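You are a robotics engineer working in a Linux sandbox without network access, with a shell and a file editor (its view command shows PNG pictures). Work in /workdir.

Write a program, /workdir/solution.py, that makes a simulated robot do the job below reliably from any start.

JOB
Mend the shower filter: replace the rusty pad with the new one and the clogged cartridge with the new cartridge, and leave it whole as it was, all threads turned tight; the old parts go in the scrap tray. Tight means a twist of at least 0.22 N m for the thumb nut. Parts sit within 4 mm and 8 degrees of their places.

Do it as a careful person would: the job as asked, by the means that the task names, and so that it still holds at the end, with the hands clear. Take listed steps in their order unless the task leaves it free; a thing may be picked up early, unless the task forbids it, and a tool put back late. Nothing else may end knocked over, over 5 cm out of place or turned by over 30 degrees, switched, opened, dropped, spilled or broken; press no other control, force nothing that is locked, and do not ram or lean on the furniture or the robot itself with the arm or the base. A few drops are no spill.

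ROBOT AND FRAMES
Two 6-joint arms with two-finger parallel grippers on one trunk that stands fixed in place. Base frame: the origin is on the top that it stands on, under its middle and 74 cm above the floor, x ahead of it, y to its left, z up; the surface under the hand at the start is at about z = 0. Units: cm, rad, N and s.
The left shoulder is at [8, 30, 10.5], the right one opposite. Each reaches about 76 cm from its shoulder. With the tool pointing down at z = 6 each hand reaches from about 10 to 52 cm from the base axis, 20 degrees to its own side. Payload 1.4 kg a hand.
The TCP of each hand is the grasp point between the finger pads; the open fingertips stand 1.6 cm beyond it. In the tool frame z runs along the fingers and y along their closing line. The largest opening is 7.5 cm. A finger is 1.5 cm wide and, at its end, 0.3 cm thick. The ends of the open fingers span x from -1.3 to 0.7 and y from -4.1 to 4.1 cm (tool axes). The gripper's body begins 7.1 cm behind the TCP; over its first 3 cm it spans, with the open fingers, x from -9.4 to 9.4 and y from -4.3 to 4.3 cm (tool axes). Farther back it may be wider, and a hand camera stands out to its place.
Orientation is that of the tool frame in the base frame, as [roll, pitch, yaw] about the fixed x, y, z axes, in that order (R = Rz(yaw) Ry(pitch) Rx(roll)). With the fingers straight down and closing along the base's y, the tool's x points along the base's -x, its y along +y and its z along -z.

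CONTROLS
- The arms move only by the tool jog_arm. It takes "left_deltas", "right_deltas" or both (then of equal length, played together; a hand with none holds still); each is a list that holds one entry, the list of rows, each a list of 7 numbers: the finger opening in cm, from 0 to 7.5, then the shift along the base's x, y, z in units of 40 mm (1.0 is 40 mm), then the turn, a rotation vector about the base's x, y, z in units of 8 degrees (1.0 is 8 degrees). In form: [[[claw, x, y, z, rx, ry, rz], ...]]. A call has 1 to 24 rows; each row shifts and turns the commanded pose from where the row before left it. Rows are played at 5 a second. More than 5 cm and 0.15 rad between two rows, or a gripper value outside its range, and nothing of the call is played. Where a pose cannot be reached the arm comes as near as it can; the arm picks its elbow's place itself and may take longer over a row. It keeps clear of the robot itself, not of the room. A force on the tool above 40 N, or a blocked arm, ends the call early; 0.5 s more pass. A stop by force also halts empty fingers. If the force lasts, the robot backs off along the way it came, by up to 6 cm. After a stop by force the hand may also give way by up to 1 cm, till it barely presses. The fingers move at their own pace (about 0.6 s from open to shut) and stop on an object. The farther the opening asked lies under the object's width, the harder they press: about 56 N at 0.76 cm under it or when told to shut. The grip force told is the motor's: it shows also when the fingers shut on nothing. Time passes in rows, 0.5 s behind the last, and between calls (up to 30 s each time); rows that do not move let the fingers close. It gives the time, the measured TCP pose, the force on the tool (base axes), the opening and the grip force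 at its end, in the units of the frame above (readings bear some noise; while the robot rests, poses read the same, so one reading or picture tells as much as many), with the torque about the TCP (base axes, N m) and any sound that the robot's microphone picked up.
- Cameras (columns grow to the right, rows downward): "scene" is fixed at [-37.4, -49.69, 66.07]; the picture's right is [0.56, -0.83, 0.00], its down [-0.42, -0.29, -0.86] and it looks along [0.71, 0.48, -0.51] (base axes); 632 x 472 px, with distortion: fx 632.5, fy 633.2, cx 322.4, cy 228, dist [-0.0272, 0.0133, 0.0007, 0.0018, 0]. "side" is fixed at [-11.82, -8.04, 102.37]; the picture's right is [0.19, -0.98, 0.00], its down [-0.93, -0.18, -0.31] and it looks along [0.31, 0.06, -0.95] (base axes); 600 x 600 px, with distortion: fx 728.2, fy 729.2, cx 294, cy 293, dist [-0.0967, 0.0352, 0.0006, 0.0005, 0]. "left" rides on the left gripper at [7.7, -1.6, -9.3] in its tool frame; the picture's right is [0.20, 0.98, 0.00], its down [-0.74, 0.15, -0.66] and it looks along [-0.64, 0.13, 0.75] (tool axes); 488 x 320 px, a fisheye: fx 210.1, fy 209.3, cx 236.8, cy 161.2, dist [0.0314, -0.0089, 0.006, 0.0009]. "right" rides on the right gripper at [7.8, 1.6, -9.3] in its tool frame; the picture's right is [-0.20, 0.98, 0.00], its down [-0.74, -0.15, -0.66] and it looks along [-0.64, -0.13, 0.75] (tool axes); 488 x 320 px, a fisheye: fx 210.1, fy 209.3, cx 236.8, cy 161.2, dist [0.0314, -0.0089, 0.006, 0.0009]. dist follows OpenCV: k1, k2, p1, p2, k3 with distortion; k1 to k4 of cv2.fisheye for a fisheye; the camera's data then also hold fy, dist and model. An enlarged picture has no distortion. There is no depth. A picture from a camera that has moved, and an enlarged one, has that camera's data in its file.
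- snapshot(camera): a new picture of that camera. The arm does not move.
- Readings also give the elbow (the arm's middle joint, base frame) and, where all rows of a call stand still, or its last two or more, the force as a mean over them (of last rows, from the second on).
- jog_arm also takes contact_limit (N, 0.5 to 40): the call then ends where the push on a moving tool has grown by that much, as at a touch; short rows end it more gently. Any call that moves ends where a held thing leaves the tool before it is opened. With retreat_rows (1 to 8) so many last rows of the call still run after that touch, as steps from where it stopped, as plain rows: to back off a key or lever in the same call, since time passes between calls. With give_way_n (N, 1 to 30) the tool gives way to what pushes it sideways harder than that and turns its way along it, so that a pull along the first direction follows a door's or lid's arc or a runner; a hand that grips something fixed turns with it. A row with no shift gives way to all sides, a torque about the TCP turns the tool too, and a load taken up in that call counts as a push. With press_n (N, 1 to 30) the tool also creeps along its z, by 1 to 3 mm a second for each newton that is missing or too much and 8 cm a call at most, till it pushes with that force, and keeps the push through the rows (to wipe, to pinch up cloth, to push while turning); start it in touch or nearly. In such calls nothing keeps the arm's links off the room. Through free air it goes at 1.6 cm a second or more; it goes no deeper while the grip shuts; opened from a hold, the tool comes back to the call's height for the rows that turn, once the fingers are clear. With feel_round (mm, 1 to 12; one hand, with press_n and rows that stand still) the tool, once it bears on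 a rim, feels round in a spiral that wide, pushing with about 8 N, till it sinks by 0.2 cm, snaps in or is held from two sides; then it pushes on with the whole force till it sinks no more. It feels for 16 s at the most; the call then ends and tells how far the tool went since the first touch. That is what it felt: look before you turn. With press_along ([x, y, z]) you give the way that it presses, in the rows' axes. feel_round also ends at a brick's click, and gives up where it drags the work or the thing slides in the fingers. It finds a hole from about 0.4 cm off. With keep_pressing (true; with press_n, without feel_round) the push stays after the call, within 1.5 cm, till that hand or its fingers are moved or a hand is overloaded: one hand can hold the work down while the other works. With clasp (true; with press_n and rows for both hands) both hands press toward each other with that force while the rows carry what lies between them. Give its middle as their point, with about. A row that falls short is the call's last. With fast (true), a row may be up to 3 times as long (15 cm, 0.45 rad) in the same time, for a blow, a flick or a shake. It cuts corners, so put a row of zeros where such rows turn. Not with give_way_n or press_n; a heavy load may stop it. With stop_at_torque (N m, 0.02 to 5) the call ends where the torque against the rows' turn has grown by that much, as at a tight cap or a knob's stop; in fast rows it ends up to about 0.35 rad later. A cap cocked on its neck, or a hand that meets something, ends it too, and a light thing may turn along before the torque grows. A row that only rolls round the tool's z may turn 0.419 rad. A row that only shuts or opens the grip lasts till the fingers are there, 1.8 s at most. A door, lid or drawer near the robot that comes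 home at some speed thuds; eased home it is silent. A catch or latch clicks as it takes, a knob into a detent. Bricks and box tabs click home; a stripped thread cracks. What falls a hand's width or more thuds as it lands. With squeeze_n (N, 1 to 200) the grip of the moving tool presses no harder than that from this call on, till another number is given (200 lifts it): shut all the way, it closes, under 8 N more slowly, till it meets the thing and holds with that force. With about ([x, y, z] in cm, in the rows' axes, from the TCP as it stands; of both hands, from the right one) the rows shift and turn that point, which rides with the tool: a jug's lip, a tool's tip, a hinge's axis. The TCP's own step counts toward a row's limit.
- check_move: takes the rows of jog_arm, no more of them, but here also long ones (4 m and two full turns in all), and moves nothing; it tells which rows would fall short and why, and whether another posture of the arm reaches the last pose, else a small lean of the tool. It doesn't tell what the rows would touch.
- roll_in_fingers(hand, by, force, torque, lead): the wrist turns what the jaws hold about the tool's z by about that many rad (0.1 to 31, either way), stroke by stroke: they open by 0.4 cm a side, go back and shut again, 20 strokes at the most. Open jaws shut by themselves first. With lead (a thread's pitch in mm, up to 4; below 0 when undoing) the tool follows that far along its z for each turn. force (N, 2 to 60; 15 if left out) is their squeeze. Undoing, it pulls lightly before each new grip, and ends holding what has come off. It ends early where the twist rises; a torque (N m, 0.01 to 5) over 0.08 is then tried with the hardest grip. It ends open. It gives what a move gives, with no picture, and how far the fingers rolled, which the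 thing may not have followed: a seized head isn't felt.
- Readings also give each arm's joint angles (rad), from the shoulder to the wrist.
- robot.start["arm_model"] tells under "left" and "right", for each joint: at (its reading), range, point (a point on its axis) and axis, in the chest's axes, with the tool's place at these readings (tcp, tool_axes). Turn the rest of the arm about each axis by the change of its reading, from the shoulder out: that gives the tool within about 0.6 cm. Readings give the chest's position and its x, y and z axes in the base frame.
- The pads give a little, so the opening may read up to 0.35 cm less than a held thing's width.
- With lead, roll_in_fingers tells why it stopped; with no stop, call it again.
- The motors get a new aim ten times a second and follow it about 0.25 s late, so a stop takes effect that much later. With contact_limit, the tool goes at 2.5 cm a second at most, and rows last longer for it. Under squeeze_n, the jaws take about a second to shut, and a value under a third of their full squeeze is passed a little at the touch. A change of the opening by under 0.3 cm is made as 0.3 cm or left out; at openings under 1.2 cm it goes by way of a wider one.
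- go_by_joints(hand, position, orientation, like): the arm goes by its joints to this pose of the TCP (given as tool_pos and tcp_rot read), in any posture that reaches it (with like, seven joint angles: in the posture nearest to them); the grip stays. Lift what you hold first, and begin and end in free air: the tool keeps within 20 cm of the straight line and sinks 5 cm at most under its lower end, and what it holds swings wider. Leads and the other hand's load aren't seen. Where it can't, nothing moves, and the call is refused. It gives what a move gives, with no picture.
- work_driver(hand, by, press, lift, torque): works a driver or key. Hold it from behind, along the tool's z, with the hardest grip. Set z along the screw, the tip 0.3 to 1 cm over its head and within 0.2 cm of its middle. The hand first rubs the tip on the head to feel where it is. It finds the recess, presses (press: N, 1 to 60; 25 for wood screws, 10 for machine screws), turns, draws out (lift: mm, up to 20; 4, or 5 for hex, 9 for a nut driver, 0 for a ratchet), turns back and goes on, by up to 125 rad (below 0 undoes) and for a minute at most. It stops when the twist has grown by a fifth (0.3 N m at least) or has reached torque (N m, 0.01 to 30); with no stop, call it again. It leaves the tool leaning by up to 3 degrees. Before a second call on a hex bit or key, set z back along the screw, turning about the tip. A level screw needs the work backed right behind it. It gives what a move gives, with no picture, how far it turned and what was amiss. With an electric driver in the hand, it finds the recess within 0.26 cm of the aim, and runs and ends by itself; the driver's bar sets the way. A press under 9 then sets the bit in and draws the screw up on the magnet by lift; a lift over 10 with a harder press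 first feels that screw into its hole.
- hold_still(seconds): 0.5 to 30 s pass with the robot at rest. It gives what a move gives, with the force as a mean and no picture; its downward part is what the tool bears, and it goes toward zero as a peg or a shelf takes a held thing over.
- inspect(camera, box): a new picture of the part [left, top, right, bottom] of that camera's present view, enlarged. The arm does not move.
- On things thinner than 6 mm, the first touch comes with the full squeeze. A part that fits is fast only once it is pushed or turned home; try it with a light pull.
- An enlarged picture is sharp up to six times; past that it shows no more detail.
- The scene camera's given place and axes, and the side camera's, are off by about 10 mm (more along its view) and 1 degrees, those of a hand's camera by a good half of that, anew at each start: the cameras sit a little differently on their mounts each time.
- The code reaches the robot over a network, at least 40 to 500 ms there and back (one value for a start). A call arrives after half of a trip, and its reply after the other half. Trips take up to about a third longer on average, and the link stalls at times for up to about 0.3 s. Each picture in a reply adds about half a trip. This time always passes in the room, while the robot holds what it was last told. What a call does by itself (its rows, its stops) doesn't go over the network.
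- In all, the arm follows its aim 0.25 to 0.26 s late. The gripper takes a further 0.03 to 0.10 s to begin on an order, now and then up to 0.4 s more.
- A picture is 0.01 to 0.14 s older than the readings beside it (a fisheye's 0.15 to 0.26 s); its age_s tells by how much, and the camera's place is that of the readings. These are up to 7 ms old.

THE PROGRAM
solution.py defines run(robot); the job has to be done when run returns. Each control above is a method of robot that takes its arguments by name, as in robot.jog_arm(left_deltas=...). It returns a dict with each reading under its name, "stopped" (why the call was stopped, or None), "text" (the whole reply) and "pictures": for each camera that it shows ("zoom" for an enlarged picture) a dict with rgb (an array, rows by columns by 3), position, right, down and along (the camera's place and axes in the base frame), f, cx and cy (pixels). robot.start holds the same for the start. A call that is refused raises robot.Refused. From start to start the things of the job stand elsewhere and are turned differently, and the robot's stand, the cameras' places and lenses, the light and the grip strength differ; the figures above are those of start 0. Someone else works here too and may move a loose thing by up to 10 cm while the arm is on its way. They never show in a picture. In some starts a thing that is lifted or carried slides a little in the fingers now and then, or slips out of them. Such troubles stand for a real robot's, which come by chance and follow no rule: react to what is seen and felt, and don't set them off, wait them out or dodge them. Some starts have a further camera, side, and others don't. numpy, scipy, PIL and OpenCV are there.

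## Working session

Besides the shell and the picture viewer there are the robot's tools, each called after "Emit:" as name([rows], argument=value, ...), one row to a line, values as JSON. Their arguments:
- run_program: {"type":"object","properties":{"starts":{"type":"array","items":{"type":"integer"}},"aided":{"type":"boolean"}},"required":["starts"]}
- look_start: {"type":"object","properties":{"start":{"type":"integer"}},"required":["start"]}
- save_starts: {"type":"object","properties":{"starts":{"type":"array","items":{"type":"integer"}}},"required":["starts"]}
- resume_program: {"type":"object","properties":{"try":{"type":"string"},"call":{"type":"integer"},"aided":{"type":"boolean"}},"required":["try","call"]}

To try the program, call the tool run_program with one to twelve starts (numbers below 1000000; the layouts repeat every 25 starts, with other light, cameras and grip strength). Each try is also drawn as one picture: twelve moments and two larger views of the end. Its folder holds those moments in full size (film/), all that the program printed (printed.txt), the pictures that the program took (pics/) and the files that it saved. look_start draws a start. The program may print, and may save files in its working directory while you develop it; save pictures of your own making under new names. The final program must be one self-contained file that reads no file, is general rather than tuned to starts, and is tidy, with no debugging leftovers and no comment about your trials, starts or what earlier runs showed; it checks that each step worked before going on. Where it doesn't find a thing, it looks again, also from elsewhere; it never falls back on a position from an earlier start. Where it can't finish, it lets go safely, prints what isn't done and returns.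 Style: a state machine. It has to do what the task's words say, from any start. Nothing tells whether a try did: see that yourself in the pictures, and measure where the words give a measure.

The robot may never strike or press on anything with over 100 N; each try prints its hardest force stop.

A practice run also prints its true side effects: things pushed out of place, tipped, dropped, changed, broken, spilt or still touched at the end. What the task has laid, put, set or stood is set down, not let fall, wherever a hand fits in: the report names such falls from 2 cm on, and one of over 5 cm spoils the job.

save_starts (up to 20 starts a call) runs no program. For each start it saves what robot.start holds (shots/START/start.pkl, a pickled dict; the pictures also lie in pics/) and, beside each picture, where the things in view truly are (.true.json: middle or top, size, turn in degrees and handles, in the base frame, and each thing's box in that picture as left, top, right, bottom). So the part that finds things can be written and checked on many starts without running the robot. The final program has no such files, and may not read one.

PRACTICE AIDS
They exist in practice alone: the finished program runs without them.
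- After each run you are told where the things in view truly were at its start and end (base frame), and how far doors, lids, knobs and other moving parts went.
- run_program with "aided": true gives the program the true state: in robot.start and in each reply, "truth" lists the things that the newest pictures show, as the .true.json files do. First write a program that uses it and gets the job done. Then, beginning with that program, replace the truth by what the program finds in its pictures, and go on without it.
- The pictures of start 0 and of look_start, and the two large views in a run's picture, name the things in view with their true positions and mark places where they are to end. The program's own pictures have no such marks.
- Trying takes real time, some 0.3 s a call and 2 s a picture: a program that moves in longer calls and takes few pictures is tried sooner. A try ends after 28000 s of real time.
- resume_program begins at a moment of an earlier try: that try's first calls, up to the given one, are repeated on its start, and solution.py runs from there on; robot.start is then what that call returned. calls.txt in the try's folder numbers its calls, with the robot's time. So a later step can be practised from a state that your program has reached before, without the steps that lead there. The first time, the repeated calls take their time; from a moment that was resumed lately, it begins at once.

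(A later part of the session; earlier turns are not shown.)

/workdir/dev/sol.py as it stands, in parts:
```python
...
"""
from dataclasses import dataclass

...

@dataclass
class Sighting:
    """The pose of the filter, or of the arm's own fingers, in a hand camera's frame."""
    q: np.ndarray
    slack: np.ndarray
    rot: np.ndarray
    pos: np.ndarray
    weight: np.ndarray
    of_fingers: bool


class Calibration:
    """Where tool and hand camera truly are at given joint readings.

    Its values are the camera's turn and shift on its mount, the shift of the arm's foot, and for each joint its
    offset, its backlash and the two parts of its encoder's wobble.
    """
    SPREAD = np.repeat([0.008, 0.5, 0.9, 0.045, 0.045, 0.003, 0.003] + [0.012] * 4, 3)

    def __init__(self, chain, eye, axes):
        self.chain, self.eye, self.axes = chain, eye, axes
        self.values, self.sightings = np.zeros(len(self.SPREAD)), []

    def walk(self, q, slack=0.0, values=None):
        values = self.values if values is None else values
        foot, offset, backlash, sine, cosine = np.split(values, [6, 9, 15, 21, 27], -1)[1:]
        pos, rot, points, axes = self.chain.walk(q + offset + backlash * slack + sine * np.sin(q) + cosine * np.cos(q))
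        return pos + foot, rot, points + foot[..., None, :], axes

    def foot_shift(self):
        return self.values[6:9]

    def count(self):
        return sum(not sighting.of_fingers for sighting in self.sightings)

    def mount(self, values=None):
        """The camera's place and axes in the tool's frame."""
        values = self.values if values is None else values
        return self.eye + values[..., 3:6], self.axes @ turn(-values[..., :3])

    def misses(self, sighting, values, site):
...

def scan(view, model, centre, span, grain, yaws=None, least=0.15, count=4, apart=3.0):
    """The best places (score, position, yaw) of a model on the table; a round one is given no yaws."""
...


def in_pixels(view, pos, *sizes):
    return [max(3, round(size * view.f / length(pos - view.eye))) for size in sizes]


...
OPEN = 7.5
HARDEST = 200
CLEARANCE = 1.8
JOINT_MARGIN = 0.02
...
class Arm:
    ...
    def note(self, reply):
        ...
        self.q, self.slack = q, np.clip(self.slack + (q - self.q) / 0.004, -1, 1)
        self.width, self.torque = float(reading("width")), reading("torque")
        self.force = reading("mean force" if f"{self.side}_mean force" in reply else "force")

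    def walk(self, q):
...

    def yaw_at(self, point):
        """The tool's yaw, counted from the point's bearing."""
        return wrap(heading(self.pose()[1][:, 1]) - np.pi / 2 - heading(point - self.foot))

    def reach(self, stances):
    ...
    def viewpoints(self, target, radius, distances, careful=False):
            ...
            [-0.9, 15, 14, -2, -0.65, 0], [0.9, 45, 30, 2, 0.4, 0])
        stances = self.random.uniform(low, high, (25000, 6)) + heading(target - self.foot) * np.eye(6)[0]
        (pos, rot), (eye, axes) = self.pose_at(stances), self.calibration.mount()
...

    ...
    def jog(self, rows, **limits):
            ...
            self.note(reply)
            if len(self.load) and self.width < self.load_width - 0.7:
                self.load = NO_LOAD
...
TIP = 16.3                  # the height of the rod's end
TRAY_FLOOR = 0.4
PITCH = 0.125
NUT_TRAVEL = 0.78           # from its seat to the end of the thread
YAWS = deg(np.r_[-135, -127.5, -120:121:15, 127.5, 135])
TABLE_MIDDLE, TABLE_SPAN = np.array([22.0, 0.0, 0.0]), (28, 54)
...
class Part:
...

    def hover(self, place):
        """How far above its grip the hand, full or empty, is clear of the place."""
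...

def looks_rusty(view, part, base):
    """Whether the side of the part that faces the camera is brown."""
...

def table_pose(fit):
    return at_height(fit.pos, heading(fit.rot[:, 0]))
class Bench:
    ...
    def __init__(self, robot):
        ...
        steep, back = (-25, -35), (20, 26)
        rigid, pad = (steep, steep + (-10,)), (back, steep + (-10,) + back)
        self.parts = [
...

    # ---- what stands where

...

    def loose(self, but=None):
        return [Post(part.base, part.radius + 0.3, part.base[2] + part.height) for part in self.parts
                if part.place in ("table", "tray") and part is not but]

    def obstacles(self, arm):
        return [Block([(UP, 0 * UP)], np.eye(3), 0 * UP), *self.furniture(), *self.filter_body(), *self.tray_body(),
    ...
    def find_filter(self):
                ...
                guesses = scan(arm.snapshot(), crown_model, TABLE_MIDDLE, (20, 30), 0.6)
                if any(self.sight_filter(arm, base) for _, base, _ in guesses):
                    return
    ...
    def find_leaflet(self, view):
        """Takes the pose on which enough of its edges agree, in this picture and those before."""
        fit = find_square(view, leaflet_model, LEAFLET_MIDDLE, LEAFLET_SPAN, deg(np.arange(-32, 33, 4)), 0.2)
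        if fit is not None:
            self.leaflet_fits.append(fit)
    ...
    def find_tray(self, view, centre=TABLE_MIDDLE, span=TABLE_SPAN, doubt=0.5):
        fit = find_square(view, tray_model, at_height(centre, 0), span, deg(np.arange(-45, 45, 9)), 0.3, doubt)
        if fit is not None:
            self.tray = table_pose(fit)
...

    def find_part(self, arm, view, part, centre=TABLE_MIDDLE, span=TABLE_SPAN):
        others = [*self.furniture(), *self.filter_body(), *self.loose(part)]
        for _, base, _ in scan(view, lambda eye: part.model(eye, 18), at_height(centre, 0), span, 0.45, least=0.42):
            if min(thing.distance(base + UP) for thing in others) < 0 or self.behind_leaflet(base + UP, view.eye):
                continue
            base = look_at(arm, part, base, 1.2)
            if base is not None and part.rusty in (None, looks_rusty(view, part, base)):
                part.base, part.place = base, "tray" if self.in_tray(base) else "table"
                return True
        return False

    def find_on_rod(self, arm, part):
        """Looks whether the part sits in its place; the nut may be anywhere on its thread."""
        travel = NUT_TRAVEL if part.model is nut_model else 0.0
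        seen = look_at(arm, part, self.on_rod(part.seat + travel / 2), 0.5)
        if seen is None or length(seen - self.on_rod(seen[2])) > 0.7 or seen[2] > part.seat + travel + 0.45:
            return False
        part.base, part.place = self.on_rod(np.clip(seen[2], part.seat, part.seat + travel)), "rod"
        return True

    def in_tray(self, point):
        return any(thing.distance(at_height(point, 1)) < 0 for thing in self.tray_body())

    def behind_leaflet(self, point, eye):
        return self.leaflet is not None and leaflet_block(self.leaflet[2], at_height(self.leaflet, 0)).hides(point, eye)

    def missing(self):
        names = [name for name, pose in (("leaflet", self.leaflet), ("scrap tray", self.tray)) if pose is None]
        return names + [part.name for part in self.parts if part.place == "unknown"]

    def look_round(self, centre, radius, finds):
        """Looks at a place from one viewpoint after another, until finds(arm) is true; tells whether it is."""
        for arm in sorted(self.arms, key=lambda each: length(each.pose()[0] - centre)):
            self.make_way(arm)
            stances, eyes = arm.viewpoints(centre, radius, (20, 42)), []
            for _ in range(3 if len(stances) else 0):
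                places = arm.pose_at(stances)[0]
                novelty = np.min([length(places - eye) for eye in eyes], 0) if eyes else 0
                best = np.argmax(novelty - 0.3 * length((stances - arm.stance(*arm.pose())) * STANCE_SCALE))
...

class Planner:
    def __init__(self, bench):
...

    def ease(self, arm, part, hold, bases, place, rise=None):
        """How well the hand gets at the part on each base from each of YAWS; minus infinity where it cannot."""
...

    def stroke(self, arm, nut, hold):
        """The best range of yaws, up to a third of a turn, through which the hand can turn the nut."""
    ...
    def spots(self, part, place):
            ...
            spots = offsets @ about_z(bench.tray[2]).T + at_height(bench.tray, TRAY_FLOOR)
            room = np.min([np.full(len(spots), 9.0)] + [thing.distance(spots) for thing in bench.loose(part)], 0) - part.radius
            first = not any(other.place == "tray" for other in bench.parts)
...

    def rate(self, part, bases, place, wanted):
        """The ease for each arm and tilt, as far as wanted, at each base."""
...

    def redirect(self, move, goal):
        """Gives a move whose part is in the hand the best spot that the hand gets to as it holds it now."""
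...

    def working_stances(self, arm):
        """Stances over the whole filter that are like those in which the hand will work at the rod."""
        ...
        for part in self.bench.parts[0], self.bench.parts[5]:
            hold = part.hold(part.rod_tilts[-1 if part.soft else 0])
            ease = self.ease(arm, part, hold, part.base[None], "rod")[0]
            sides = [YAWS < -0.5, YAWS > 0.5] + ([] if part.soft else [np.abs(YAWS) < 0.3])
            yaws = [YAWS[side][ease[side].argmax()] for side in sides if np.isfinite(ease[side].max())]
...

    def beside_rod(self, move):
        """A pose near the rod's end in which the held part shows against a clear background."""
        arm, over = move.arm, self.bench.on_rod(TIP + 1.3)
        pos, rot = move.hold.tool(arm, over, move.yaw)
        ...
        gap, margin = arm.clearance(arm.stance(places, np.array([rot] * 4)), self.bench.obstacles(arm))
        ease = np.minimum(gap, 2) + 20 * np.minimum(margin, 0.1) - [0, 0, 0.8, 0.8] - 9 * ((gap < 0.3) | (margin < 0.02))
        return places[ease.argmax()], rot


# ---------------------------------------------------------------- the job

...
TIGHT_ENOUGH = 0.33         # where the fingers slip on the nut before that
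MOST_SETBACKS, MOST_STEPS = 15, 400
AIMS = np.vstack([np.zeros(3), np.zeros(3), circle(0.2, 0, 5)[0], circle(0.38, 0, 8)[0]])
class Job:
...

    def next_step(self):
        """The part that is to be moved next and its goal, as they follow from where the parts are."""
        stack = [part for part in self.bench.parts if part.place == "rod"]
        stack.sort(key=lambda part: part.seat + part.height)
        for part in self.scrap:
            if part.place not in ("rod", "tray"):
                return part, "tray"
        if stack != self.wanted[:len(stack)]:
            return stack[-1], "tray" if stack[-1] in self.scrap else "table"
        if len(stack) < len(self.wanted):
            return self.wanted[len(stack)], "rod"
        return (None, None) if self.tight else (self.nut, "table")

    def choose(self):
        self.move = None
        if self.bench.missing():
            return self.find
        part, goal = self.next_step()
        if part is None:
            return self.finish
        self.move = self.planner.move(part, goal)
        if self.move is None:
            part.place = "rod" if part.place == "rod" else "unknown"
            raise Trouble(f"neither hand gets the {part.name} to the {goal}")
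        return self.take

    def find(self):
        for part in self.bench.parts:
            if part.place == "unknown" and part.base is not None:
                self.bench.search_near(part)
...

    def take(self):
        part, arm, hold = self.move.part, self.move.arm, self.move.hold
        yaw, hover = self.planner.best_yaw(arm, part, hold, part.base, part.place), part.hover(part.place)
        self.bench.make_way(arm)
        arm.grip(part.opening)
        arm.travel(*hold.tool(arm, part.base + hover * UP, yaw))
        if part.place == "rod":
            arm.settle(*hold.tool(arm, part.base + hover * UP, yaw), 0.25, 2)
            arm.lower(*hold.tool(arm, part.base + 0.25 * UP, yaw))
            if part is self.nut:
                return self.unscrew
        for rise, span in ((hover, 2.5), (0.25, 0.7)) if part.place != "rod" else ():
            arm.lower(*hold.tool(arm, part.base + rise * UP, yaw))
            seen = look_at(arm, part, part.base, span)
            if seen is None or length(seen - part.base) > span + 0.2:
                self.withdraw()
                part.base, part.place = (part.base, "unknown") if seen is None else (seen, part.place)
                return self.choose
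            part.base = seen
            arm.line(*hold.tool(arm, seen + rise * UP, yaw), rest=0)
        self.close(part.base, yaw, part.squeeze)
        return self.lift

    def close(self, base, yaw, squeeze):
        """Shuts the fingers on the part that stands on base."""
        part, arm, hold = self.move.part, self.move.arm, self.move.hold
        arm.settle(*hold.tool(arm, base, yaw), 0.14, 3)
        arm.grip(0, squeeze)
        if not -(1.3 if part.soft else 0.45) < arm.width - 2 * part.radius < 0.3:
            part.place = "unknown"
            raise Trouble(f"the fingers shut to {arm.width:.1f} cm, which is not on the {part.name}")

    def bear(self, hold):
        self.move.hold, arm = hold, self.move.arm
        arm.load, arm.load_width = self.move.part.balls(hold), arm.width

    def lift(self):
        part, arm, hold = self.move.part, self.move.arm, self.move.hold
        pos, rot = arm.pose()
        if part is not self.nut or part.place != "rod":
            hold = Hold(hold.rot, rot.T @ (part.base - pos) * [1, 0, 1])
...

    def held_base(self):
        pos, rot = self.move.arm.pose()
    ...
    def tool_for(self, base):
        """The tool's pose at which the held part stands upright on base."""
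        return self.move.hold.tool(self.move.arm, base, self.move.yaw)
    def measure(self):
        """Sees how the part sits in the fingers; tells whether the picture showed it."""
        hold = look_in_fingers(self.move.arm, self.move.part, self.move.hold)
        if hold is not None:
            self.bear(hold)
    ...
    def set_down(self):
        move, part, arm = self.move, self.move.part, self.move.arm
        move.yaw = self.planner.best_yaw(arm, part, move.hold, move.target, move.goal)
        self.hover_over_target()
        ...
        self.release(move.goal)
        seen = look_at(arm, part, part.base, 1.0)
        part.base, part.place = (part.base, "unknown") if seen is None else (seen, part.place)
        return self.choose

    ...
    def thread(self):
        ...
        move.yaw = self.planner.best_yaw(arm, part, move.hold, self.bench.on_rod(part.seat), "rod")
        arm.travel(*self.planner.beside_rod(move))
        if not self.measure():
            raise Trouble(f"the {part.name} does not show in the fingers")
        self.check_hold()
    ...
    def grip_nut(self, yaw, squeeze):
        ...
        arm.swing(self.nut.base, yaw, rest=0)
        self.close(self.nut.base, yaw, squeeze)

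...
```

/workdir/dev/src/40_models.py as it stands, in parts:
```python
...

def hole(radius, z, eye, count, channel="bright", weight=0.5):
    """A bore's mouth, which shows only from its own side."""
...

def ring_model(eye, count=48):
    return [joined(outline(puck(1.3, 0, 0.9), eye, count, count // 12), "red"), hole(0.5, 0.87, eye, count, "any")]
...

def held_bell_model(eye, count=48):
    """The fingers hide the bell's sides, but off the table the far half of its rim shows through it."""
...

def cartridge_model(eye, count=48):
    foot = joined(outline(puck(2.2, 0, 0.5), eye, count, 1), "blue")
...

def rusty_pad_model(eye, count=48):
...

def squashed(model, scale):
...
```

View /workdir/view/a.png

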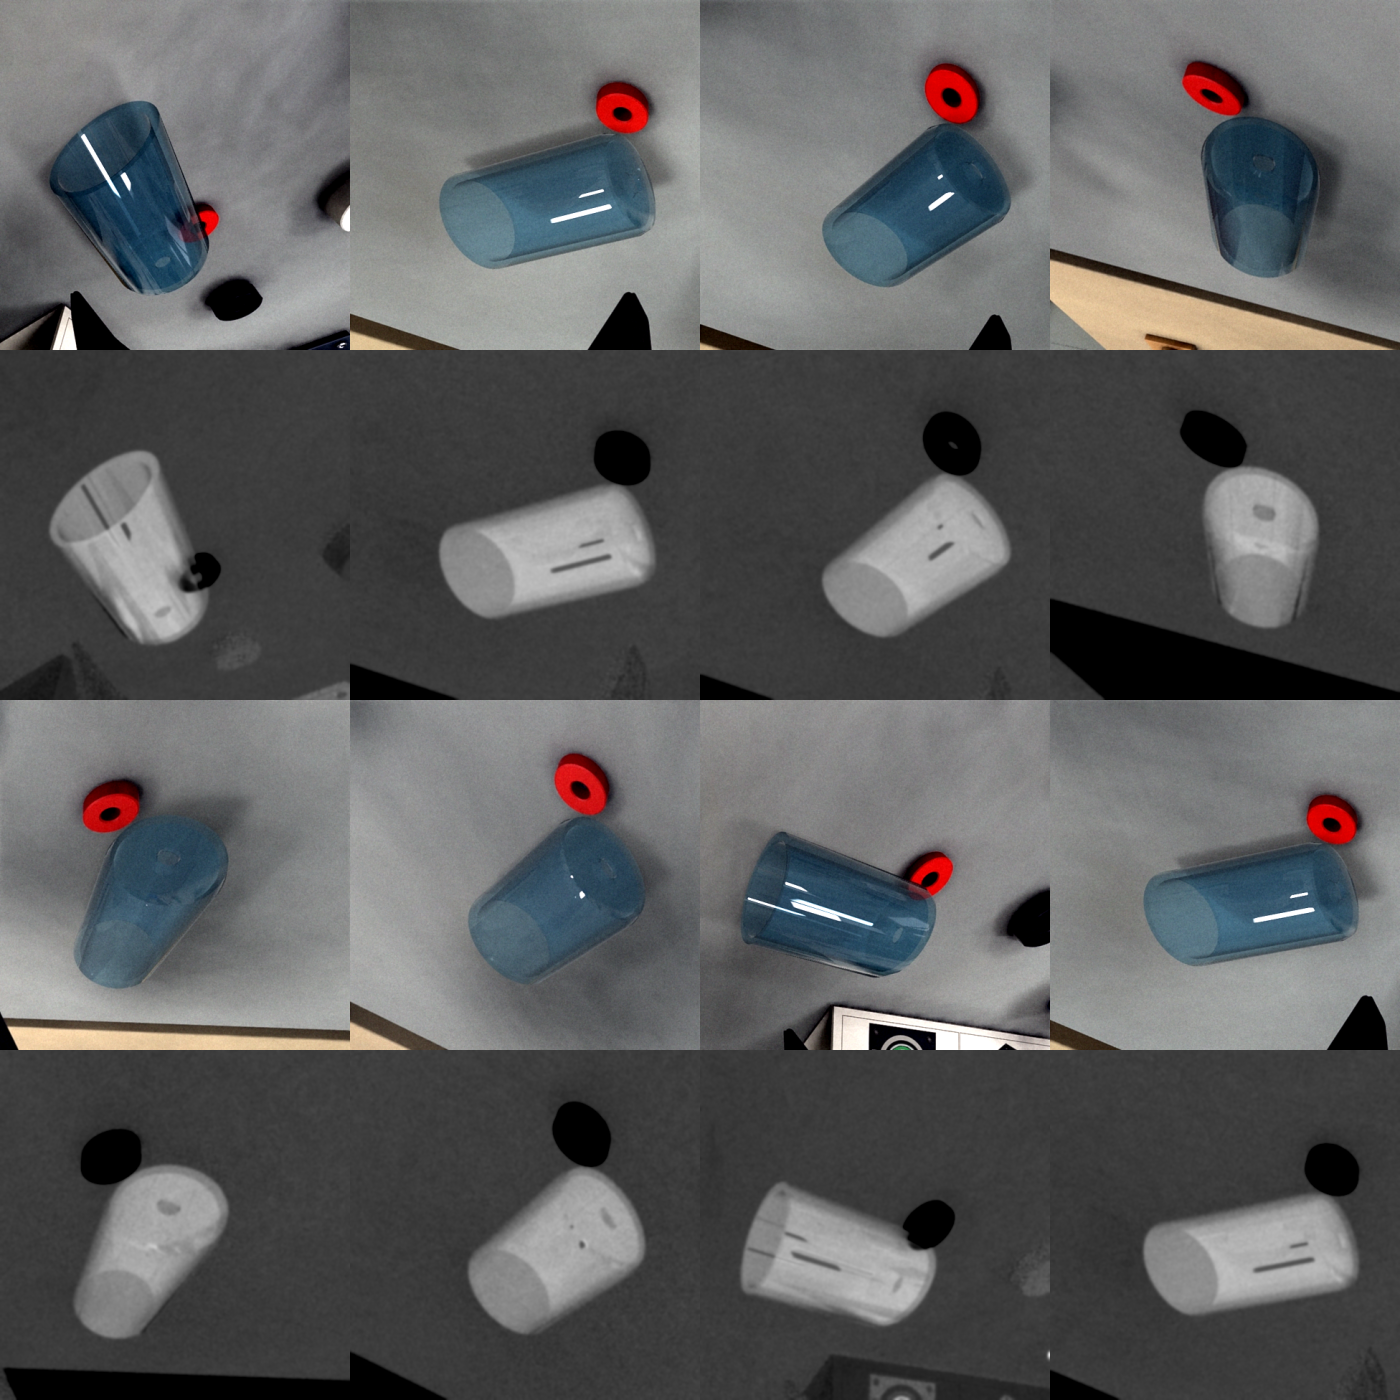

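```bash
cd /workdir/dev && cp -r src /tmp/src_030 && cp sol.py sol_030.py && python3 - <<'EOF'
import re
def sub(path,old,new,cnt=1):
    s=open(path).read(); assert s.count(old)>=1,(path,old); assert cnt!=1 or s.count(old)==1,(path,old,s.count(old)); open(path,'w').write(s.replace(old,new))
def between(path,a,b,new):
    s=open(path).read(); i=s.index(a); j=s.index(b,i); open(path,'w').write(s[:i]+new+s[j:])
sub('src/10_head.py','import dataclass','import dataclass, replace')
# scan
between('src/30_cam.py','def scan(','def in_pixels','''def scan(view, model, centre, span, grain, yaws=(0.0,), least=0.15, from_eye=True):
    """The four best places (position, yaw) of a model on the table; the yaws that are tried count from the eye's
    direction, or else from the base's x."""
    axes = [np.arange(c - s, c + s + 1e-6, grain) for c, s in zip(centre[:2], np.broadcast_to(span, 2))]
    places = np.stack(np.meshgrid(*axes, [0.0]), -1).reshape(-1, 3)
    if from_eye:
        places = places[view.shows(view.project(places + UP), -20)]
    if not len(places):
        return []
    places = places[np.argsort(length(places - view.eye))]
    angles = np.add.outer(yaws, heading(view.eye - places) * from_eye)
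    table = np.zeros(angles.shape)
    for band in np.array_split(np.arange(len(places)), len(places) // 1500 + 1):
        middle = band[len(band) // 2]
        for row, angle in zip(table, angles):
            eye = about_z(-angle[middle]) @ (view.eye - places[middle])
            row[band] = contrast(view, model, about_z(angle[band]), places[band], eye, grain)
    scores, best = table.max(0), []
    while len(best) < 4 and scores.max() > least:
        i = scores.argmax()
        best.append((places[i], angles[table[:, i].argmax(), i]))
        scores[length(places - places[i]) < 3] = -1
    return best


''')
p='src/40_models.py'
between(p,'def hole(','def ring_model','''def hole(radius, z, eye, count, channel="bright", weight=0.5, side=1):
    """A bore's mouth, which shows only from its own side."""
    edges = joined([circle(radius, z, count // 3, -1)], channel, weight)
    return edges.only(np.full(len(edges.points), side * (eye[2] - z) > 0.2 * length(eye[:2])))


def nut_model(eye, count=48):
    return [joined(outline(puck(1.77, 0.5, 1.8, 0.1), eye, count, count // 12), "dark"),
            hole(0.42, 1.75, eye, count, weight=1.0), hole(0.42, 0.05, eye, count, weight=1.0, side=-1)]


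''')
between(p,'def held_bell_model','def cartridge_model','''def free_bell_model(eye, count=48):
    """Where the bell does not stand on its mouth, that shows as a paler patch."""
    points, along, inward = circle(2.52, 0, count, -1)
    mouth = joined([(points, along, inward)], "tint").only((((eye - points) * inward).sum(1) < 0) == (eye[2] < 0))
    return [joined(outline([(2.92, 0), (2.55, 10.15)], eye, count, 0), "tint"), mouth]


def tipped_bell_model(eye, count=48):
    return [*free_bell_model(eye, count), joined(flanks(2.8, 1, 9, eye, count // 4), "tint")]


''')
between(p,'def rusty_pad_model','\n\ndef squashed','''def pad_model(eye, count=48):
    return [joined(outline(puck(2.15, 0, 2), eye, count, count // 12), "any"), hole(0.5, 1.97, eye, count, weight=1.0)]
''')
s=open(p).read(); i=s.index('def squashed')
open(p,'w').write(s[:i]+'''def mapped(edges, matrix, shift):
    return [Edges(e.points @ matrix.T + shift, e.along @ matrix.T, e.outward @ matrix.T, e.channel, e.weight)
            for e in edges]


''')
p='src/60_arm.py'
sub(p,'''self.width, self.torque = float(reading("width")), reading("torque")
        self.force = reading("mean force" if f"{self.side}_mean force" in reply else "force")
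''','''self.width, self.pinch, self.torque = reading("width"), reading("gripper_force"), reading("torque")
''')
sub(p,'if len(self.load) and self.width < self.load_width - 0.7:','if len(self.load) and (self.width < self.load_width - 0.7 or self.pinch < LEAST_PINCH):')
sub(p,'HARDEST = 200\n','HARDEST, LEAST_PINCH = 200, 1.0\n')

p='src/65_bench.py'
between(p,'@dataclass\nclass Hold','def looks_rusty','''@dataclass
class Hold:
    """The pose of a part's base in the tool's frame."""
    rot: np.ndarray
    pos: np.ndarray

    def tool(self, arm, base, yaw):
        """The tool's pose that rests the part on base; the yaw is counted from the base's bearing."""
        rot = about_z(arm.bearing(base) + yaw) @ self.rot.T
        return base - apply(rot, self.pos), rot


@dataclass(eq=False)
class Part:
    """A round part. It rests on its base, the point under its middle, tipped toward its yaw by its pitch: 0 degrees
    when it stands, 90 or -90 when it lies, 180 upside down. Its place is rod, table, tray, hand or unknown."""
    name: str
    model: object
    radius: float
    height: float
    seat: float             # the height of its base on the rod
    grip: float             # how far above its base the finger tips take it
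    squeeze: float
    rod_tilts: tuple        # the tool's tilts, in degrees, that keep the gripper clear of the rod
    tilts: tuple
    place: str = "rod"
    base: np.ndarray = None
    pitch: int = 0
    yaw: float = 0.0
    give: float = 0.0       # how far a soft part is pressed together
    rusty: bool = None      # tells an old part from the new one of the same shape
    sided: bool = False     # whether its ends differ
    held_model: object = None
    tipped_model: object = None
    gates: tuple = (TIP,)   # the heights of its base at which it may catch on its way down the rod

    @property
    def opening(self):
        return 2 * self.radius + 1.7

    @property
    def size(self):
        return np.hypot(self.radius, self.height / 2)

    @property
    def lying(self):
        return abs(self.pitch) == 90

    @property
    def top(self):
        return 2 * self.radius if self.lying else self.height

    @property
    def footprint(self):
        return self.size if self.lying else self.radius

    def tipped(self, angle):
        return replace(self, pitch=(self.pitch + angle + 90) % 360 - 90)

    def frame(self):
        """The rotation and position of its own frame in that of its base."""
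        rot = turn([0, deg(self.pitch), 0])
        return rot, self.top / 2 * UP - self.height / 2 * rot[:, 2]

    def edges(self, eye, count=48):
        if self.pitch * eye[0] < 0 and not self.sided:
            return self.tipped(180).edges(eye, count)
        rot, pos = self.frame()
        special = self.tipped_model if self.pitch else self.held_model if self.place == "hand" else None
        return mapped((special or self.model)(rot.T @ (eye - pos), count), rot, pos)

    def tips(self):
        """Where the finger tips take it, seen from its base."""
        if self.lying:
            rot, pos = self.frame()
            return pos + (self.grip + PAD_MIDDLE) * rot[:, 2] - PAD_MIDDLE * UP
        return UP * (min(self.grip, self.height - 1.38) if self.pitch else self.grip)

    def hold(self, tilt):
        rot = tool_rot(0.0, deg(tilt)).T
        return Hold(rot, [-0.18 - PAD_MIDDLE * deg(tilt), 0, 1.6] - rot @ self.tips())

    def hover(self, place):
        """How far above its grip the hand, full or empty, is clear of the place."""
        above = self.top - self.tips()[2]
        if place == "rod":
            return max(TIP + 1.3 - self.seat, above + 1.6)
        return max(above + 2.4, 4.6 if place == "tray" else 3.0)

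    def balls(self, hold):
        """Balls in the tool's frame that fill the held part."""
        radius, (rot, pos) = min(self.radius, self.height / 2), self.frame()
        levels = np.linspace(radius, self.height - radius, 3)
        centres = np.unique(np.vstack([circle(self.radius - radius, z, 8)[0] for z in levels]).round(3), axis=0)
        return np.c_[(centres @ rot.T + pos) @ hold.rot.T + hold.pos, np.full(len(centres), radius)]

    def post(self, base):
        return Post(base, self.footprint + 0.3, base[2] + self.top)

    def put(self, fit):
        self.base, self.yaw = fit.pos, heading(fit.rot[:, 0])


def lean_of(rot):
    return np.arccos(min(1.0, rot[2, 2]))


def best_fit(fits, good_enough):
    """The first of the fits that is good enough, else the best."""
    tried = []
    for fit in fits:
        tried.append(fit)
        if fit.score > good_enough:
            break
    return max(tried, key=lambda fit: fit.score)


def zoom_on(arm, part, base, span):
    return arm.zoom(base + part.top / 2 * UP, 1.15 * part.size + span)


def fit_part(view, part, base, span):
    """The fit of a part that rests within span of base; one that makes no sense scores nothing."""
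    rot, spread = about_z(part.yaw), [0.015, 0.015, 0.25 if part.lying else 0.001, span, span, 0.3]
    start = slide(view, part.edges, rot, base, span, frame=np.eye(3))
    reaches = in_pixels(view, start, *[0.7] * part.lying, 0.3, 0.16, 0.09)
    starts = start + np.outer([0, 0.4, -0.4], unit(at_height(view.eye - start, 0)))
    fit = best_fit((fit_edges(view, part.edges, rot, pos, spread, reaches, (rot, base)) for pos in starts), 0.8)
    fit.score *= fit.count > 35 and lean_of(fit.rot) < deg(6) and abs(fit.pos[2] - base[2]) < 1.2
    return fit


def look_at(arm, part, base, span):
    """The fit of a part that rests within span of base, or None."""
    fit = fit_part(zoom_on(arm, part, base, span), part, base, span)
    return fit if fit.score > GOOD_FIT else None


def look_in_fingers(arm, part, hold):
    """How the part now sits in the fingers, or None if the picture does not tell."""
    pos, rot = arm.pose()
    frame, base = rot @ hold.rot, pos + rot @ hold.pos
    view = arm.zoom(base + part.top / 2 * frame[:, 2], 1.2 * part.size + 0.8)
    squash = np.diag([1, (arm.width + 0.1) / (2 * part.radius) if part.give else 1, 1])
    both, pivot = np.kron(np.eye(2), frame), base + frame @ part.tips()
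    spread = both @ np.diag(np.array([0.03, 0.12, 0.001, 1.0, 0.12, 0.7]) ** 2) @ both.T

    def model(eye):
        return mapped(part.edges(eye), squash, 0.0)

    def fit_from(angle, span):
        swing = turn(angle * frame[:, 1])
        start = pivot + swing @ (base - pivot)
        if span:
            start = slide(view, model, swing @ frame, start, span, frame=frame.T[[0, 2, 1]])
        reaches = in_pixels(view, base, 0.3, 0.16, 0.09)
        return fit_edges(view, model, swing @ frame, start, spread, reaches, (frame, base))

    fit = best_fit(map(fit_from, (0, 0, 0.2, -0.2, 0.4, -0.4), (0, 1.2, 1.2, 1.2, 1.2, 1.2)), 0.78)
    if fit.score < (0.72 if part.held_model else GOOD_FIT):
        return None
    return Hold(rot.T @ fit.rot, rot.T @ (fit.pos - pos))


''')
between(p,'def looks_rusty','def table_pose','''def looks_rusty(view, part):
    """Whether the side of the part that faces the camera is brown."""
    rot, pos = part.frame()
    rot, pos = about_z(part.yaw) @ rot, part.base + about_z(part.yaw) @ pos
    wall = rim(part.radius - 0.15, 0.55 * part.height, rot.T @ (view.eye - pos), 24, True)[0][2:-2]
    red, _, blue = np.median(view.sample("any", view.project(wall @ rot.T + pos)), 0)
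    return red > 1.7 * blue


def find_square(view, model, guesses, doubt=0.5):
    """The best fit of the tray or the leaflet to a picture, or None."""
    spread = [0.003, 0.003, 0.1, 1.5, 1.5, 0.1]
    fits = [fit_edges(view, model, about_z(yaw), pos, spread, in_pixels(view, pos, 2, 1, 0.6)) for pos, yaw in guesses]
    fits = [fit for fit in fits if fit.score > 0.78 and fit.score * fit.count > 18 and fit.doubt() < doubt]
    return max(fits, key=lambda fit: fit.score * fit.count, default=None)


''')
sub(p,'TRAY_FLOOR = 0.4\n','TRAY_FLOOR = 0.4\nPAD_MIDDLE = 0.76           # from the finger tips\nGOOD_FIT = 0.55\n')
between(p,'        rigid, pad = ','    # ---- what stands where','''        rigid = dict(rod_tilts=steep, tilts=(*steep, -10))
        pad = dict(rod_tilts=back, tilts=(*steep, -10, *back), give=0.68)
        self.parts = [
            Part("thumb nut", nut_model, 1.8, 1.8, 15.1, 0.9, 45, **rigid, sided=True),
            Part("sealing ring", ring_model, 1.3, 0.9, 14.2, 0.34, 18, **rigid),
            Part("filter bell", bell_model, 2.9, 10.2, 4.0, 5.5, 25, (-30, -38), (-30, -38, -15), sided=True,
                 held_model=free_bell_model, tipped_model=tipped_bell_model, gates=(13.2, 6.5)),
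            Part("spreader disc", disc_model, 2.25, 1.2, 12.0, 0.38, 20, **rigid),
            Part("clogged cartridge", cartridge_model, 2.2, 6.0, 6.0, 3.8, 18, **rigid, rusty=True),
            Part("rusty pad", pad_model, 2.15, 2.0, 4.0, 0.45, 15, **pad, rusty=True),
            Part("new pad", new_pad_model, 2.15, 2.0, 4.0, 0.45, 15, **pad, rusty=False, place="unknown",
                 tipped_model=pad_model),
            Part("new cartridge", cartridge_model, 2.2, 6.0, 6.0, 3.8, 18, **rigid, rusty=False, place="unknown")]

''')
between(p,'    def loose(','    def obstacles','''    def loose(self, but=None):
        return [part.post(part.base) for part in self.parts if part.place in ("table", "tray") and part.name != but]

''')
sub(p,'for _, base, _ in guesses','for base, _ in guesses')
sub(p,'''        fit = find_square(view, leaflet_model, LEAFLET_MIDDLE, LEAFLET_SPAN, deg(np.arange(-32, 33, 4)), 0.2)
''','''        yaws = deg(np.arange(-32, 33, 4))
        guesses = scan(view, leaflet_model, LEAFLET_MIDDLE, LEAFLET_SPAN, 1.2, yaws, 0.2, from_eye=False)
        fit = find_square(view, leaflet_model, guesses)
''')
sub(p,'''        fit = find_square(view, tray_model, at_height(centre, 0), span, deg(np.arange(-45, 45, 9)), 0.3, doubt)
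''','''        guesses = scan(view, tray_model, centre, span, 1.2, deg(np.arange(-45, 45, 9)), 0.3)
        fit = find_square(view, tray_model, guesses, doubt)
''')
between(p,'    def find_part(','    def in_tray','''    def find_part(self, arm, view, part, centre=TABLE_MIDDLE, span=TABLE_SPAN):
        """Looks in a picture for the part; one that was in hand before may have fallen over."""
        others = [*self.furniture(), *self.filter_body(), *self.loose(part.name)]
        ways = [(0, 0.45, [0.0])] + [(90, 0.6, deg(np.arange(-90, 90, 15)))] * (part.base is not None)
        for pitch, grain, yaws in ways:
            guess = replace(part, pitch=pitch)
            for base, guess.yaw in scan(view, lambda eye: guess.edges(eye, 18), centre, span, grain, yaws, 0.42):
                if min(thing.distance(base + UP) for thing in others) < 0 or self.behind_leaflet(base + UP, view.eye):
                    continue
                seen = self.identify(arm, guess, base)
                if seen is not None:
                    part.base, part.pitch, part.yaw = seen.base, seen.pitch, seen.yaw
                    part.place = "tray" if self.in_tray(seen.base) else "table"
                    return True
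        return False

    def identify(self, arm, guess, base):
        """The part as a close look shows it, if that leaves no doubt what it is and which way round."""
        view = zoom_on(arm, guess, base, 1.2)
        ways = [guess.tipped(angle) for angle in ((0, 180) if guess.sided else (0,))]
        fits = [fit_part(view, way, base, 1.2) for way in ways]
        scores = [fit.score for fit in fits]
        seen = ways[np.argmax(scores)]
        seen.put(fits[np.argmax(scores)])
        if max(scores) < GOOD_FIT + 0.1 * bool(seen.pitch) or guess.sided and np.ptp(scores) < 0.1:
            return None
        return seen if guess.rusty is None or guess.rusty == looks_rusty(view, seen) else None

    def find_on_rod(self, arm, part):
        """Looks whether the part sits in its place; the nut may be anywhere on its thread."""
        travel, part.pitch = NUT_TRAVEL if part.model is nut_model else 0.0, 0
        fit = look_at(arm, part, self.on_rod(part.seat + travel / 2), 0.5)
        if fit is None or length(fit.pos[:2] - self.site[:2]) > 0.7 or fit.pos[2] > part.seat + travel + 0.6:
            return False
        part.base, part.place = self.on_rod(np.clip(fit.pos[2], part.seat, part.seat + travel)), "rod"
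        return True

''')
sub('src/60_arm.py','''    def yaw_at(self, point):
        """The tool's yaw, counted from the point's bearing."""
        return wrap(heading(self.pose()[1][:, 1]) - np.pi / 2 - heading(point - self.foot))
''','''    def bearing(self, point):
        return heading(point - self.foot)

    def yaw_at(self, point):
        """The tool's yaw, counted from the point's bearing."""
        return wrap(heading(self.pose()[1][:, 1]) - np.pi / 2 - self.bearing(point))
''')
sub('src/60_arm.py','+ heading(target - self.foot) * np.eye(6)[0]','+ self.bearing(target) * np.eye(6)[0]')

p='src/70_plan.py'
between(p,'@dataclass\nclass Move','@dataclass\nclass Stroke','''# The tool's tilts at which a part that has fallen over is taken and set down again, about a quarter turn on.
TURNS = [(-40, 50), (35, -55), (-44, 40), (33, -50), (-44, 34), (29, -47)]
SWINGS = [(-20, -20), (0, -20)]     # those at which it is only laid down pointing another way


@dataclass
class Move:
    part: Part
    arm: Arm
    grasp: Hold             # as planned
    hold: Hold              # as last seen
    goal: str
    target: np.ndarray
    yaw: float = 0.0
    yaws: np.ndarray = None     # the only yaws at which the part may be set down
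    landing: tuple = None       # the pitch and hold with which a fallen part is set down


''')
between(p,'    def ease(','    def stroke(','''    def ease(self, arm, part, hold, bases, place, rise=None, yaws=YAWS):
        """How well the hand gets at the part on each base from each yaw; minus infinity where it cannot."""
        bench = self.bench
        things = [*bench.furniture(), *bench.loose(part.name), *bench.tray_body(hollow=place == "tray")]
        things += [] if place == "rod" else bench.filter_body()
        heights = np.multiply.outer([0, rise or part.hover(place)], UP)[:, None, None]
        stances = arm.stance(*hold.tool(arm, bases[:, None] + heights, yaws))
        gaps, margins = arm.clearance(stances, things, arm.hand(part.opening, NO_LOAD))
        gap, margin, strain = gaps.min(0), margins.min(0), 0.15 * np.maximum(stances[0, ..., 1] - 44, 0)
        ease = np.minimum(gap, 3.5) + np.interp(margin, [0, 0.04, 0.2], [-3, 0.4, 2]) - 0.3 * np.abs(yaws) - strain
        for stance in arm.shunned:
            ease -= 4 * (length((stances[0] - stance) * STANCE_SCALE) < 6)
        return np.where((gap > 0.6) & (margin > 0) & clears_table(arm, part, hold), ease, -np.inf)

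    def best_yaw(self, arm, part, hold, base, place, yaws=None):
        if place == "rod" and part.model is nut_model:
            return self.stroke(arm, part, hold).entry
        yaws = YAWS if yaws is None else yaws
        ease = self.ease(arm, part, hold, base[None], place, yaws=yaws)[0]
        if np.isinf(ease.max()):
            raise Trouble(f"the {arm.side} hand cannot get there with the {part.name}")
        return yaws[ease.argmax()]

''')
sub(p,'class Planner:','''def clears_table(arm, part, hold):
    """Whether the gripper and its camera stay off what the part rests on."""
    balls = arm.hand(part.opening, NO_LOAD)
    return ((balls[:, :3] - hold.pos) @ hold.rot[:, 2] - balls[:, 3])[balls[:, 2] < -3].min() > 0.5


class Planner:''')
between(p,'            room = np.min([np.full','    def rate(','''            room = [np.full(len(spots), 9.0)] + [thing.distance(spots) for thing in bench.loose(part.name)]
            free = np.min(room, 0) > part.footprint + 1
            first = not any(other.place == "tray" for other in bench.parts)
            return spots[free], length(offsets[free]) * (0.5 if first else -0.15)
        spots = np.mgrid[8:45:3.5, -42:43:3.5, 0:1].reshape(3, -1).T
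        fixed = [*bench.furniture(), *bench.filter_body(), *bench.tray_body()]
        loose = bench.loose(part.name) + [post for other, post in self.kept_free.items()
                                          if other.name != part.name and other.place == "rod"]
        room = [thing.distance(spots + UP) - part.top / 2 for thing in fixed]
        room += [thing.distance(spots + UP) - max(part.top, thing.top) / 2 for thing in loose]
        room = np.min(room, 0) - part.footprint
        worth = 0.6 * np.minimum(room, 5.5) - 0.06 * length(spots - bench.on_rod(0))
        return spots[room > 1], worth[room > 1]

''')
between(p,'    def redirect(','    def working_stances','''    def stand_up(self, part):
        """The move that brings a fallen part a quarter turn nearer to standing. Where it points the wrong way for
        that, the move lays it down with its underside pointing away from the arm."""
        ways = [part]
        if part.lying:
            ways.append(replace(part.tipped(180), yaw=part.yaw + np.pi))
            ways += [] if part.sided else [way.tipped(180) for way in ways]
        for tilts in (TURNS, SWINGS):
            options = [self.turning(arm, way, *pair) for arm in self.bench.arms for way in ways for pair in tilts]
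            worth, move = max(options, key=lambda option: option[0])
            if np.isfinite(worth):
                part.pitch, part.yaw, move.part = move.part.pitch, move.part.yaw, part
                return move
        return None

    def turning(self, arm, part, first, second):
        """What it is worth to take a fallen part at one tilt and set it down at another, and that move."""
        quarters = round((second - first) / 90)
        landed, grasp, rot = part.tipped(90 * quarters), part.hold(first), part.hold(second).rot
        hold = Hold(rot, grasp.pos + (part.top * grasp.rot[:, 2] - landed.top * rot[:, 2]) / 2)
        source = self.ease(arm, part, grasp, part.base[None], part.place, yaws=part.yaws(arm)).max()
        spots, worth = self.spots(landed, "table")
        if landed.pitch == 180 or np.isinf(source) or not len(spots) or not clears_table(arm, landed, hold):
            return -np.inf, None
        yaws = YAWS if quarters else YAWS[np.cos(YAWS) * np.sign(landed.pitch) < -0.45]
        worth = worth + source + self.ease(arm, landed, hold, spots, "table", yaws=yaws).max(1)
        move = Move(part, arm, grasp, grasp, "table", spots[worth.argmax()], yaws=yaws, landing=(landed.pitch, hold))
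        return worth.max() - 0.15 * abs(second - first - 90 * quarters), move

    def redirect(self, move, goal):
        """Gives a move whose part is in the hand the best spot that the hand gets to as it holds it now."""
        spots, worth = self.spots(move.part, goal)
        worth = worth + self.ease(move.arm, move.part, move.hold, spots, goal).max(1)
        if np.isinf(worth.max(initial=-np.inf)):
            raise Trouble(f"there is no room for the {move.part.name} on the {goal}")
        move.goal, move.target, move.yaws = goal, spots[worth.argmax()], None

    def keep_room_for(self, part):
        move = self.move(part, "table")
        self.kept_free = {part: part.post(move.target)} if move else {}

''')
sub(p,'''hold = part.hold(part.rod_tilts[-1 if part.soft else 0])''','''hold = part.hold(max(part.rod_tilts))''')
sub(p,'([] if part.soft else','([] if part.give else')
between(p,'    def beside_rod(','        arm, over','''    def beside_rod(self, move):
        """Poses near the rod's end in which the held part shows against a clear background, the best first."""
''')
s=open(p).read(); i=s.index('        ease = np.minimum(gap, 2)')
open(p,'w').write(s[:i]+'''        ease = np.minimum(gap, 2) + 20 * np.minimum(margin, 0.1) - [0, 0, 0.8, 0.8]
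        return [(places[i], rot) for i in np.argsort(-ease) if gap[i] > 0.3 and margin[i] > 0.02] + [(pos, rot)]


''')
sub('src/65_bench.py','''    def hover(self, place):''','''    def yaws(self, arm):
        """The yaws from which it can be taken."""
        return wrap(self.yaw - arm.bearing(self.base[None])) if self.lying else YAWS

    def hover(self, place):''')

p='src/80_job.py'
sub(p,'MOST_SETBACKS, MOST_STEPS = 15, 400','MOST_SETBACKS, MOST_STEPS = 25, 500')
between(p,'    def next_step(','    def find(','''    def next_step(self):
        """The part that is to be moved next and its goal, as they follow from where the parts are."""
        stack = [part for part in self.bench.parts if part.place == "rod"]
        stack.sort(key=lambda part: part.seat + part.height)
        for part in self.bench.parts:
            if part in self.scrap and part.place == "table":
                return part, "tray"
            if part not in self.scrap and (part.pitch or part.place == "tray"):
                return part, "table"
        if stack != self.wanted[:len(stack)]:
            return stack[-1], "tray" if stack[-1] in self.scrap else "table"
        if len(stack) < len(self.wanted):
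            return self.wanted[len(stack)], "rod"
        return (None, None) if self.tight else (self.nut, "table")

    def choose(self):
        self.move = None
        if self.bench.missing():
            return self.find
        part, goal = self.next_step()
        if part is None:
            return self.finish
        self.move = self.planner.stand_up(part) if part.pitch else self.planner.move(part, goal)
        if self.move is None:
            part.place = "rod" if part.place == "rod" else "unknown"
            raise Trouble(f"neither hand gets the {part.name} to the {goal}")
        return self.take

''')
between(p,'    def take(','    def held_base','''    def take(self):
        part, arm, hover = self.move.part, self.move.arm, self.move.part.hover(self.move.part.place)
        yaw = self.planner.best_yaw(arm, part, self.move.hold, part.base, part.place, part.yaws(arm))
        part.yaw = arm.bearing(part.base) + yaw
        self.bench.make_way(arm)
        arm.grip(part.opening)
        arm.travel(*self.over_part(hover))
        if part.place == "rod":
            arm.settle(*self.over_part(hover), 0.25, 2)
        elif not self.aim(hover, 2.5):
            part.place = "unknown"
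            raise Trouble(f"the {part.name} is not where it was")
        arm.lower(*self.over_part(0.25))
        if part.place != "rod":
            self.aim(0.25, 0.7)
        elif part is self.nut:
            return self.unscrew
        self.close(self.over_part(0), part.squeeze)
        return self.lift

    def over_part(self, rise):
        """The tool's pose so far above its grip on the part."""
        part, arm = self.move.part, self.move.arm
        return self.move.hold.tool(arm, part.base + rise * UP, part.yaw - arm.bearing(part.base))

    def aim(self, rise, span):
        """Sees the part anew and brings the hand over it; tells whether it showed within span of its place."""
        part, arm = self.move.part, self.move.arm
        fit = look_at(arm, part, part.base, span)
        if fit is None or length(fit.pos - part.base) > span + 0.2:
            return False
        part.put(fit)
        arm.line(*self.over_part(rise), rest=0)
        return True

    def close(self, pose, squeeze):
        """Shuts the fingers on the part at this pose of the tool."""
        part, arm = self.move.part, self.move.arm
        width = 2 * part.radius - part.give
        arm.settle(*pose, 0.14, 3)
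        arm.grip(width if part.give else 0, squeeze)
        if not -0.45 < arm.width - width < 0.3 or arm.pinch < LEAST_PINCH:
            part.place = "unknown"
            raise Trouble(f"the fingers shut to {arm.width:.1f} cm, and not on the {part.name}")

    def bear(self, hold):
        self.move.hold, arm = hold, self.move.arm
        arm.load, arm.load_width = self.move.part.balls(hold), arm.width

    def lift(self):
        move, part, arm = self.move, self.move.part, self.move.arm
        pos, rot = arm.pose()
        unscrewed = part is self.nut and part.place == "rod"
        self.bear(move.hold if unscrewed else Hold(move.hold.rot, rot.T @ (part.base - pos) * [1, 0, 1]))
        clear = part.base[2] + (part.hover(part.place) if part.place != "table" else 7 if move.landing else 3)
        part.place = "hand"
        for _ in range(8):
            if self.held_base()[2] > clear - 0.3:
                break
            height = arm.pose()[0][2] + min(4.0, clear + 0.2 - self.held_base()[2])
            arm.reach_for(at_height(pos, height), rot, step=1.5)
        else:
            raise Trouble(f"the {part.name} does not come free")
        if move.landing:
            part.pitch = move.landing[0]
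            self.bear(move.landing[1])
        return self.thread if move.goal == "rod" else self.set_down

''')
sub(p,'''"""The tool's pose at which the held part stands upright on base."""''','''"""The tool's pose at which the held part rests on base."""''')
sub(p,'''        hold = look_in_fingers(self.move.arm, self.move.part, self.move.hold)
''','''        hold = None if self.move.landing else look_in_fingers(self.move.arm, self.move.part, self.move.hold)
''')
sub(p,'move.hold, move.target, move.goal)','move.hold, move.target, move.goal, move.yaws)')
sub(p,'''        seen = look_at(arm, part, part.base, 1.0)
        part.base, part.place = (part.base, "unknown") if seen is None else (seen, part.place)
''','''        fit = None if move.landing else look_at(arm, part, part.base, 1.0)
        if fit is None:
            part.place = "unknown"
        else:
            part.put(fit)
''')
sub(p,'''        arm.travel(*self.planner.beside_rod(move))
        if not self.measure():
            raise''','''        for pose in self.planner.beside_rod(move):
            arm.travel(*pose)
            if self.measure():
                break
        else:
            raise''')
sub(p,'''        self.close(self.nut.base, yaw, squeeze)''','''        self.close(self.move.hold.tool(arm, self.nut.base, yaw), squeeze)''')
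EOF
python3 build.py && grep -n "soft\|squashed\|rusty_pad_model\|\.force" sol.py | cut -c1-160; python3 -c "import sol"; cat f1.py | cut -c1-220
```

```text
954:        """Corrects what the soft joints have left undone."""
1063:    give: float = 0.0       # how far a soft part is pressed together
import sys,time
from sol import *
from truth import *
np.set_printoptions(precision=1,suppress=True,linewidth=200)
class R:
    def __init__(s,i): s.start=start(i)
def setup(i,rng=None):
    T=truth(i); b=Bench(R(i)); c=lambda n: np.array(T[n]['centre'])*[1,1,0]
    b.site=c('filter bell'); b.tray=at_height(c('scrap tray'),deg(T['scrap tray']['yaw'])); b.leaflet=at_height(c('leaflet'),deg(T['leaflet']['yaw']+90))
    for p in b.parts[6:]: p.base,p.place=c(p.name),'table'
    b.fix_site()
    if rng is not None:
        for a in b.arms: a.calibration.values=rng.normal(0,1,33)*a.calibration.SPREAD*np.repeat([.5,.5,.6,.6,1.1,1,1,.7,.7,.7,.7],3)
    return b
def simulate(i,seed,verbose=False):
    b=setup(i,np.random.default_rng(seed*100+i)); P=Planner(b); nut,ring,bell,disc,oc,op,npad,nc=b.parts; out=[]; bad=[]
    P.keep_room_for(bell); n=0
    for a in b.arms: P.working_stances(a)
    for part,goal in [(nut,'table'),(ring,'table'),(bell,'table'),(disc,'table'),(oc,'tray'),(op,'tray'),(npad,'rod'),(nc,'rod'),(disc,'rod'),(bell,'rod'),(ring,'rod'),(nut,'rod')]:
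        for k in range(4):
            m=P.move(part,goal); n+=1
            if m is None or k==3: bad.append('!!!'+part.name+'>'+goal); part.place=goal; part.base=np.array([90,90,0.]); break
            e0=P.ease(m.arm,part,m.hold,part.base[None],part.place)[0]; e1=P.ease(m.arm,part,m.hold,m.target[None],m.goal)[0]
            tilt=round(np.degrees(m.arm.stance(*m.hold.tool(m.arm,part.base,0.))[4]))
            s='%s%s:%s%d(%.0f/%.1f,%.0f/%.1f)'%(part.name.split()[0][0],part.name.split()[1][:3],m.arm.side[0],tilt,np.degrees(YAWS[e0.argmax()]),e0.max(),np.degrees(YAWS[e1.argmax()]),e1.max())+('>%.0f,%.0f'%tuple(m.tar
            if part is nut: k_=P.stroke(m.arm,nut,m.hold); s+=str(round(np.degrees(k_.span)))
            if min(e0.max(),e1.max())<1 or part is nut and k_.span<1: bad.append(s)
            out.append(s); part.base,part.place=m.target,m.goal
            if m.goal==goal: break
    if bad or verbose: print(i,seed,b.site[:2],n,' '.join(out if verbose else bad),flush=True)
if __name__=='__main__':
  for seed in eval(sys.argv[2]):
    for i in eval(sys.argv[1]): simulate(i,seed,len(sys.argv)>3)
```

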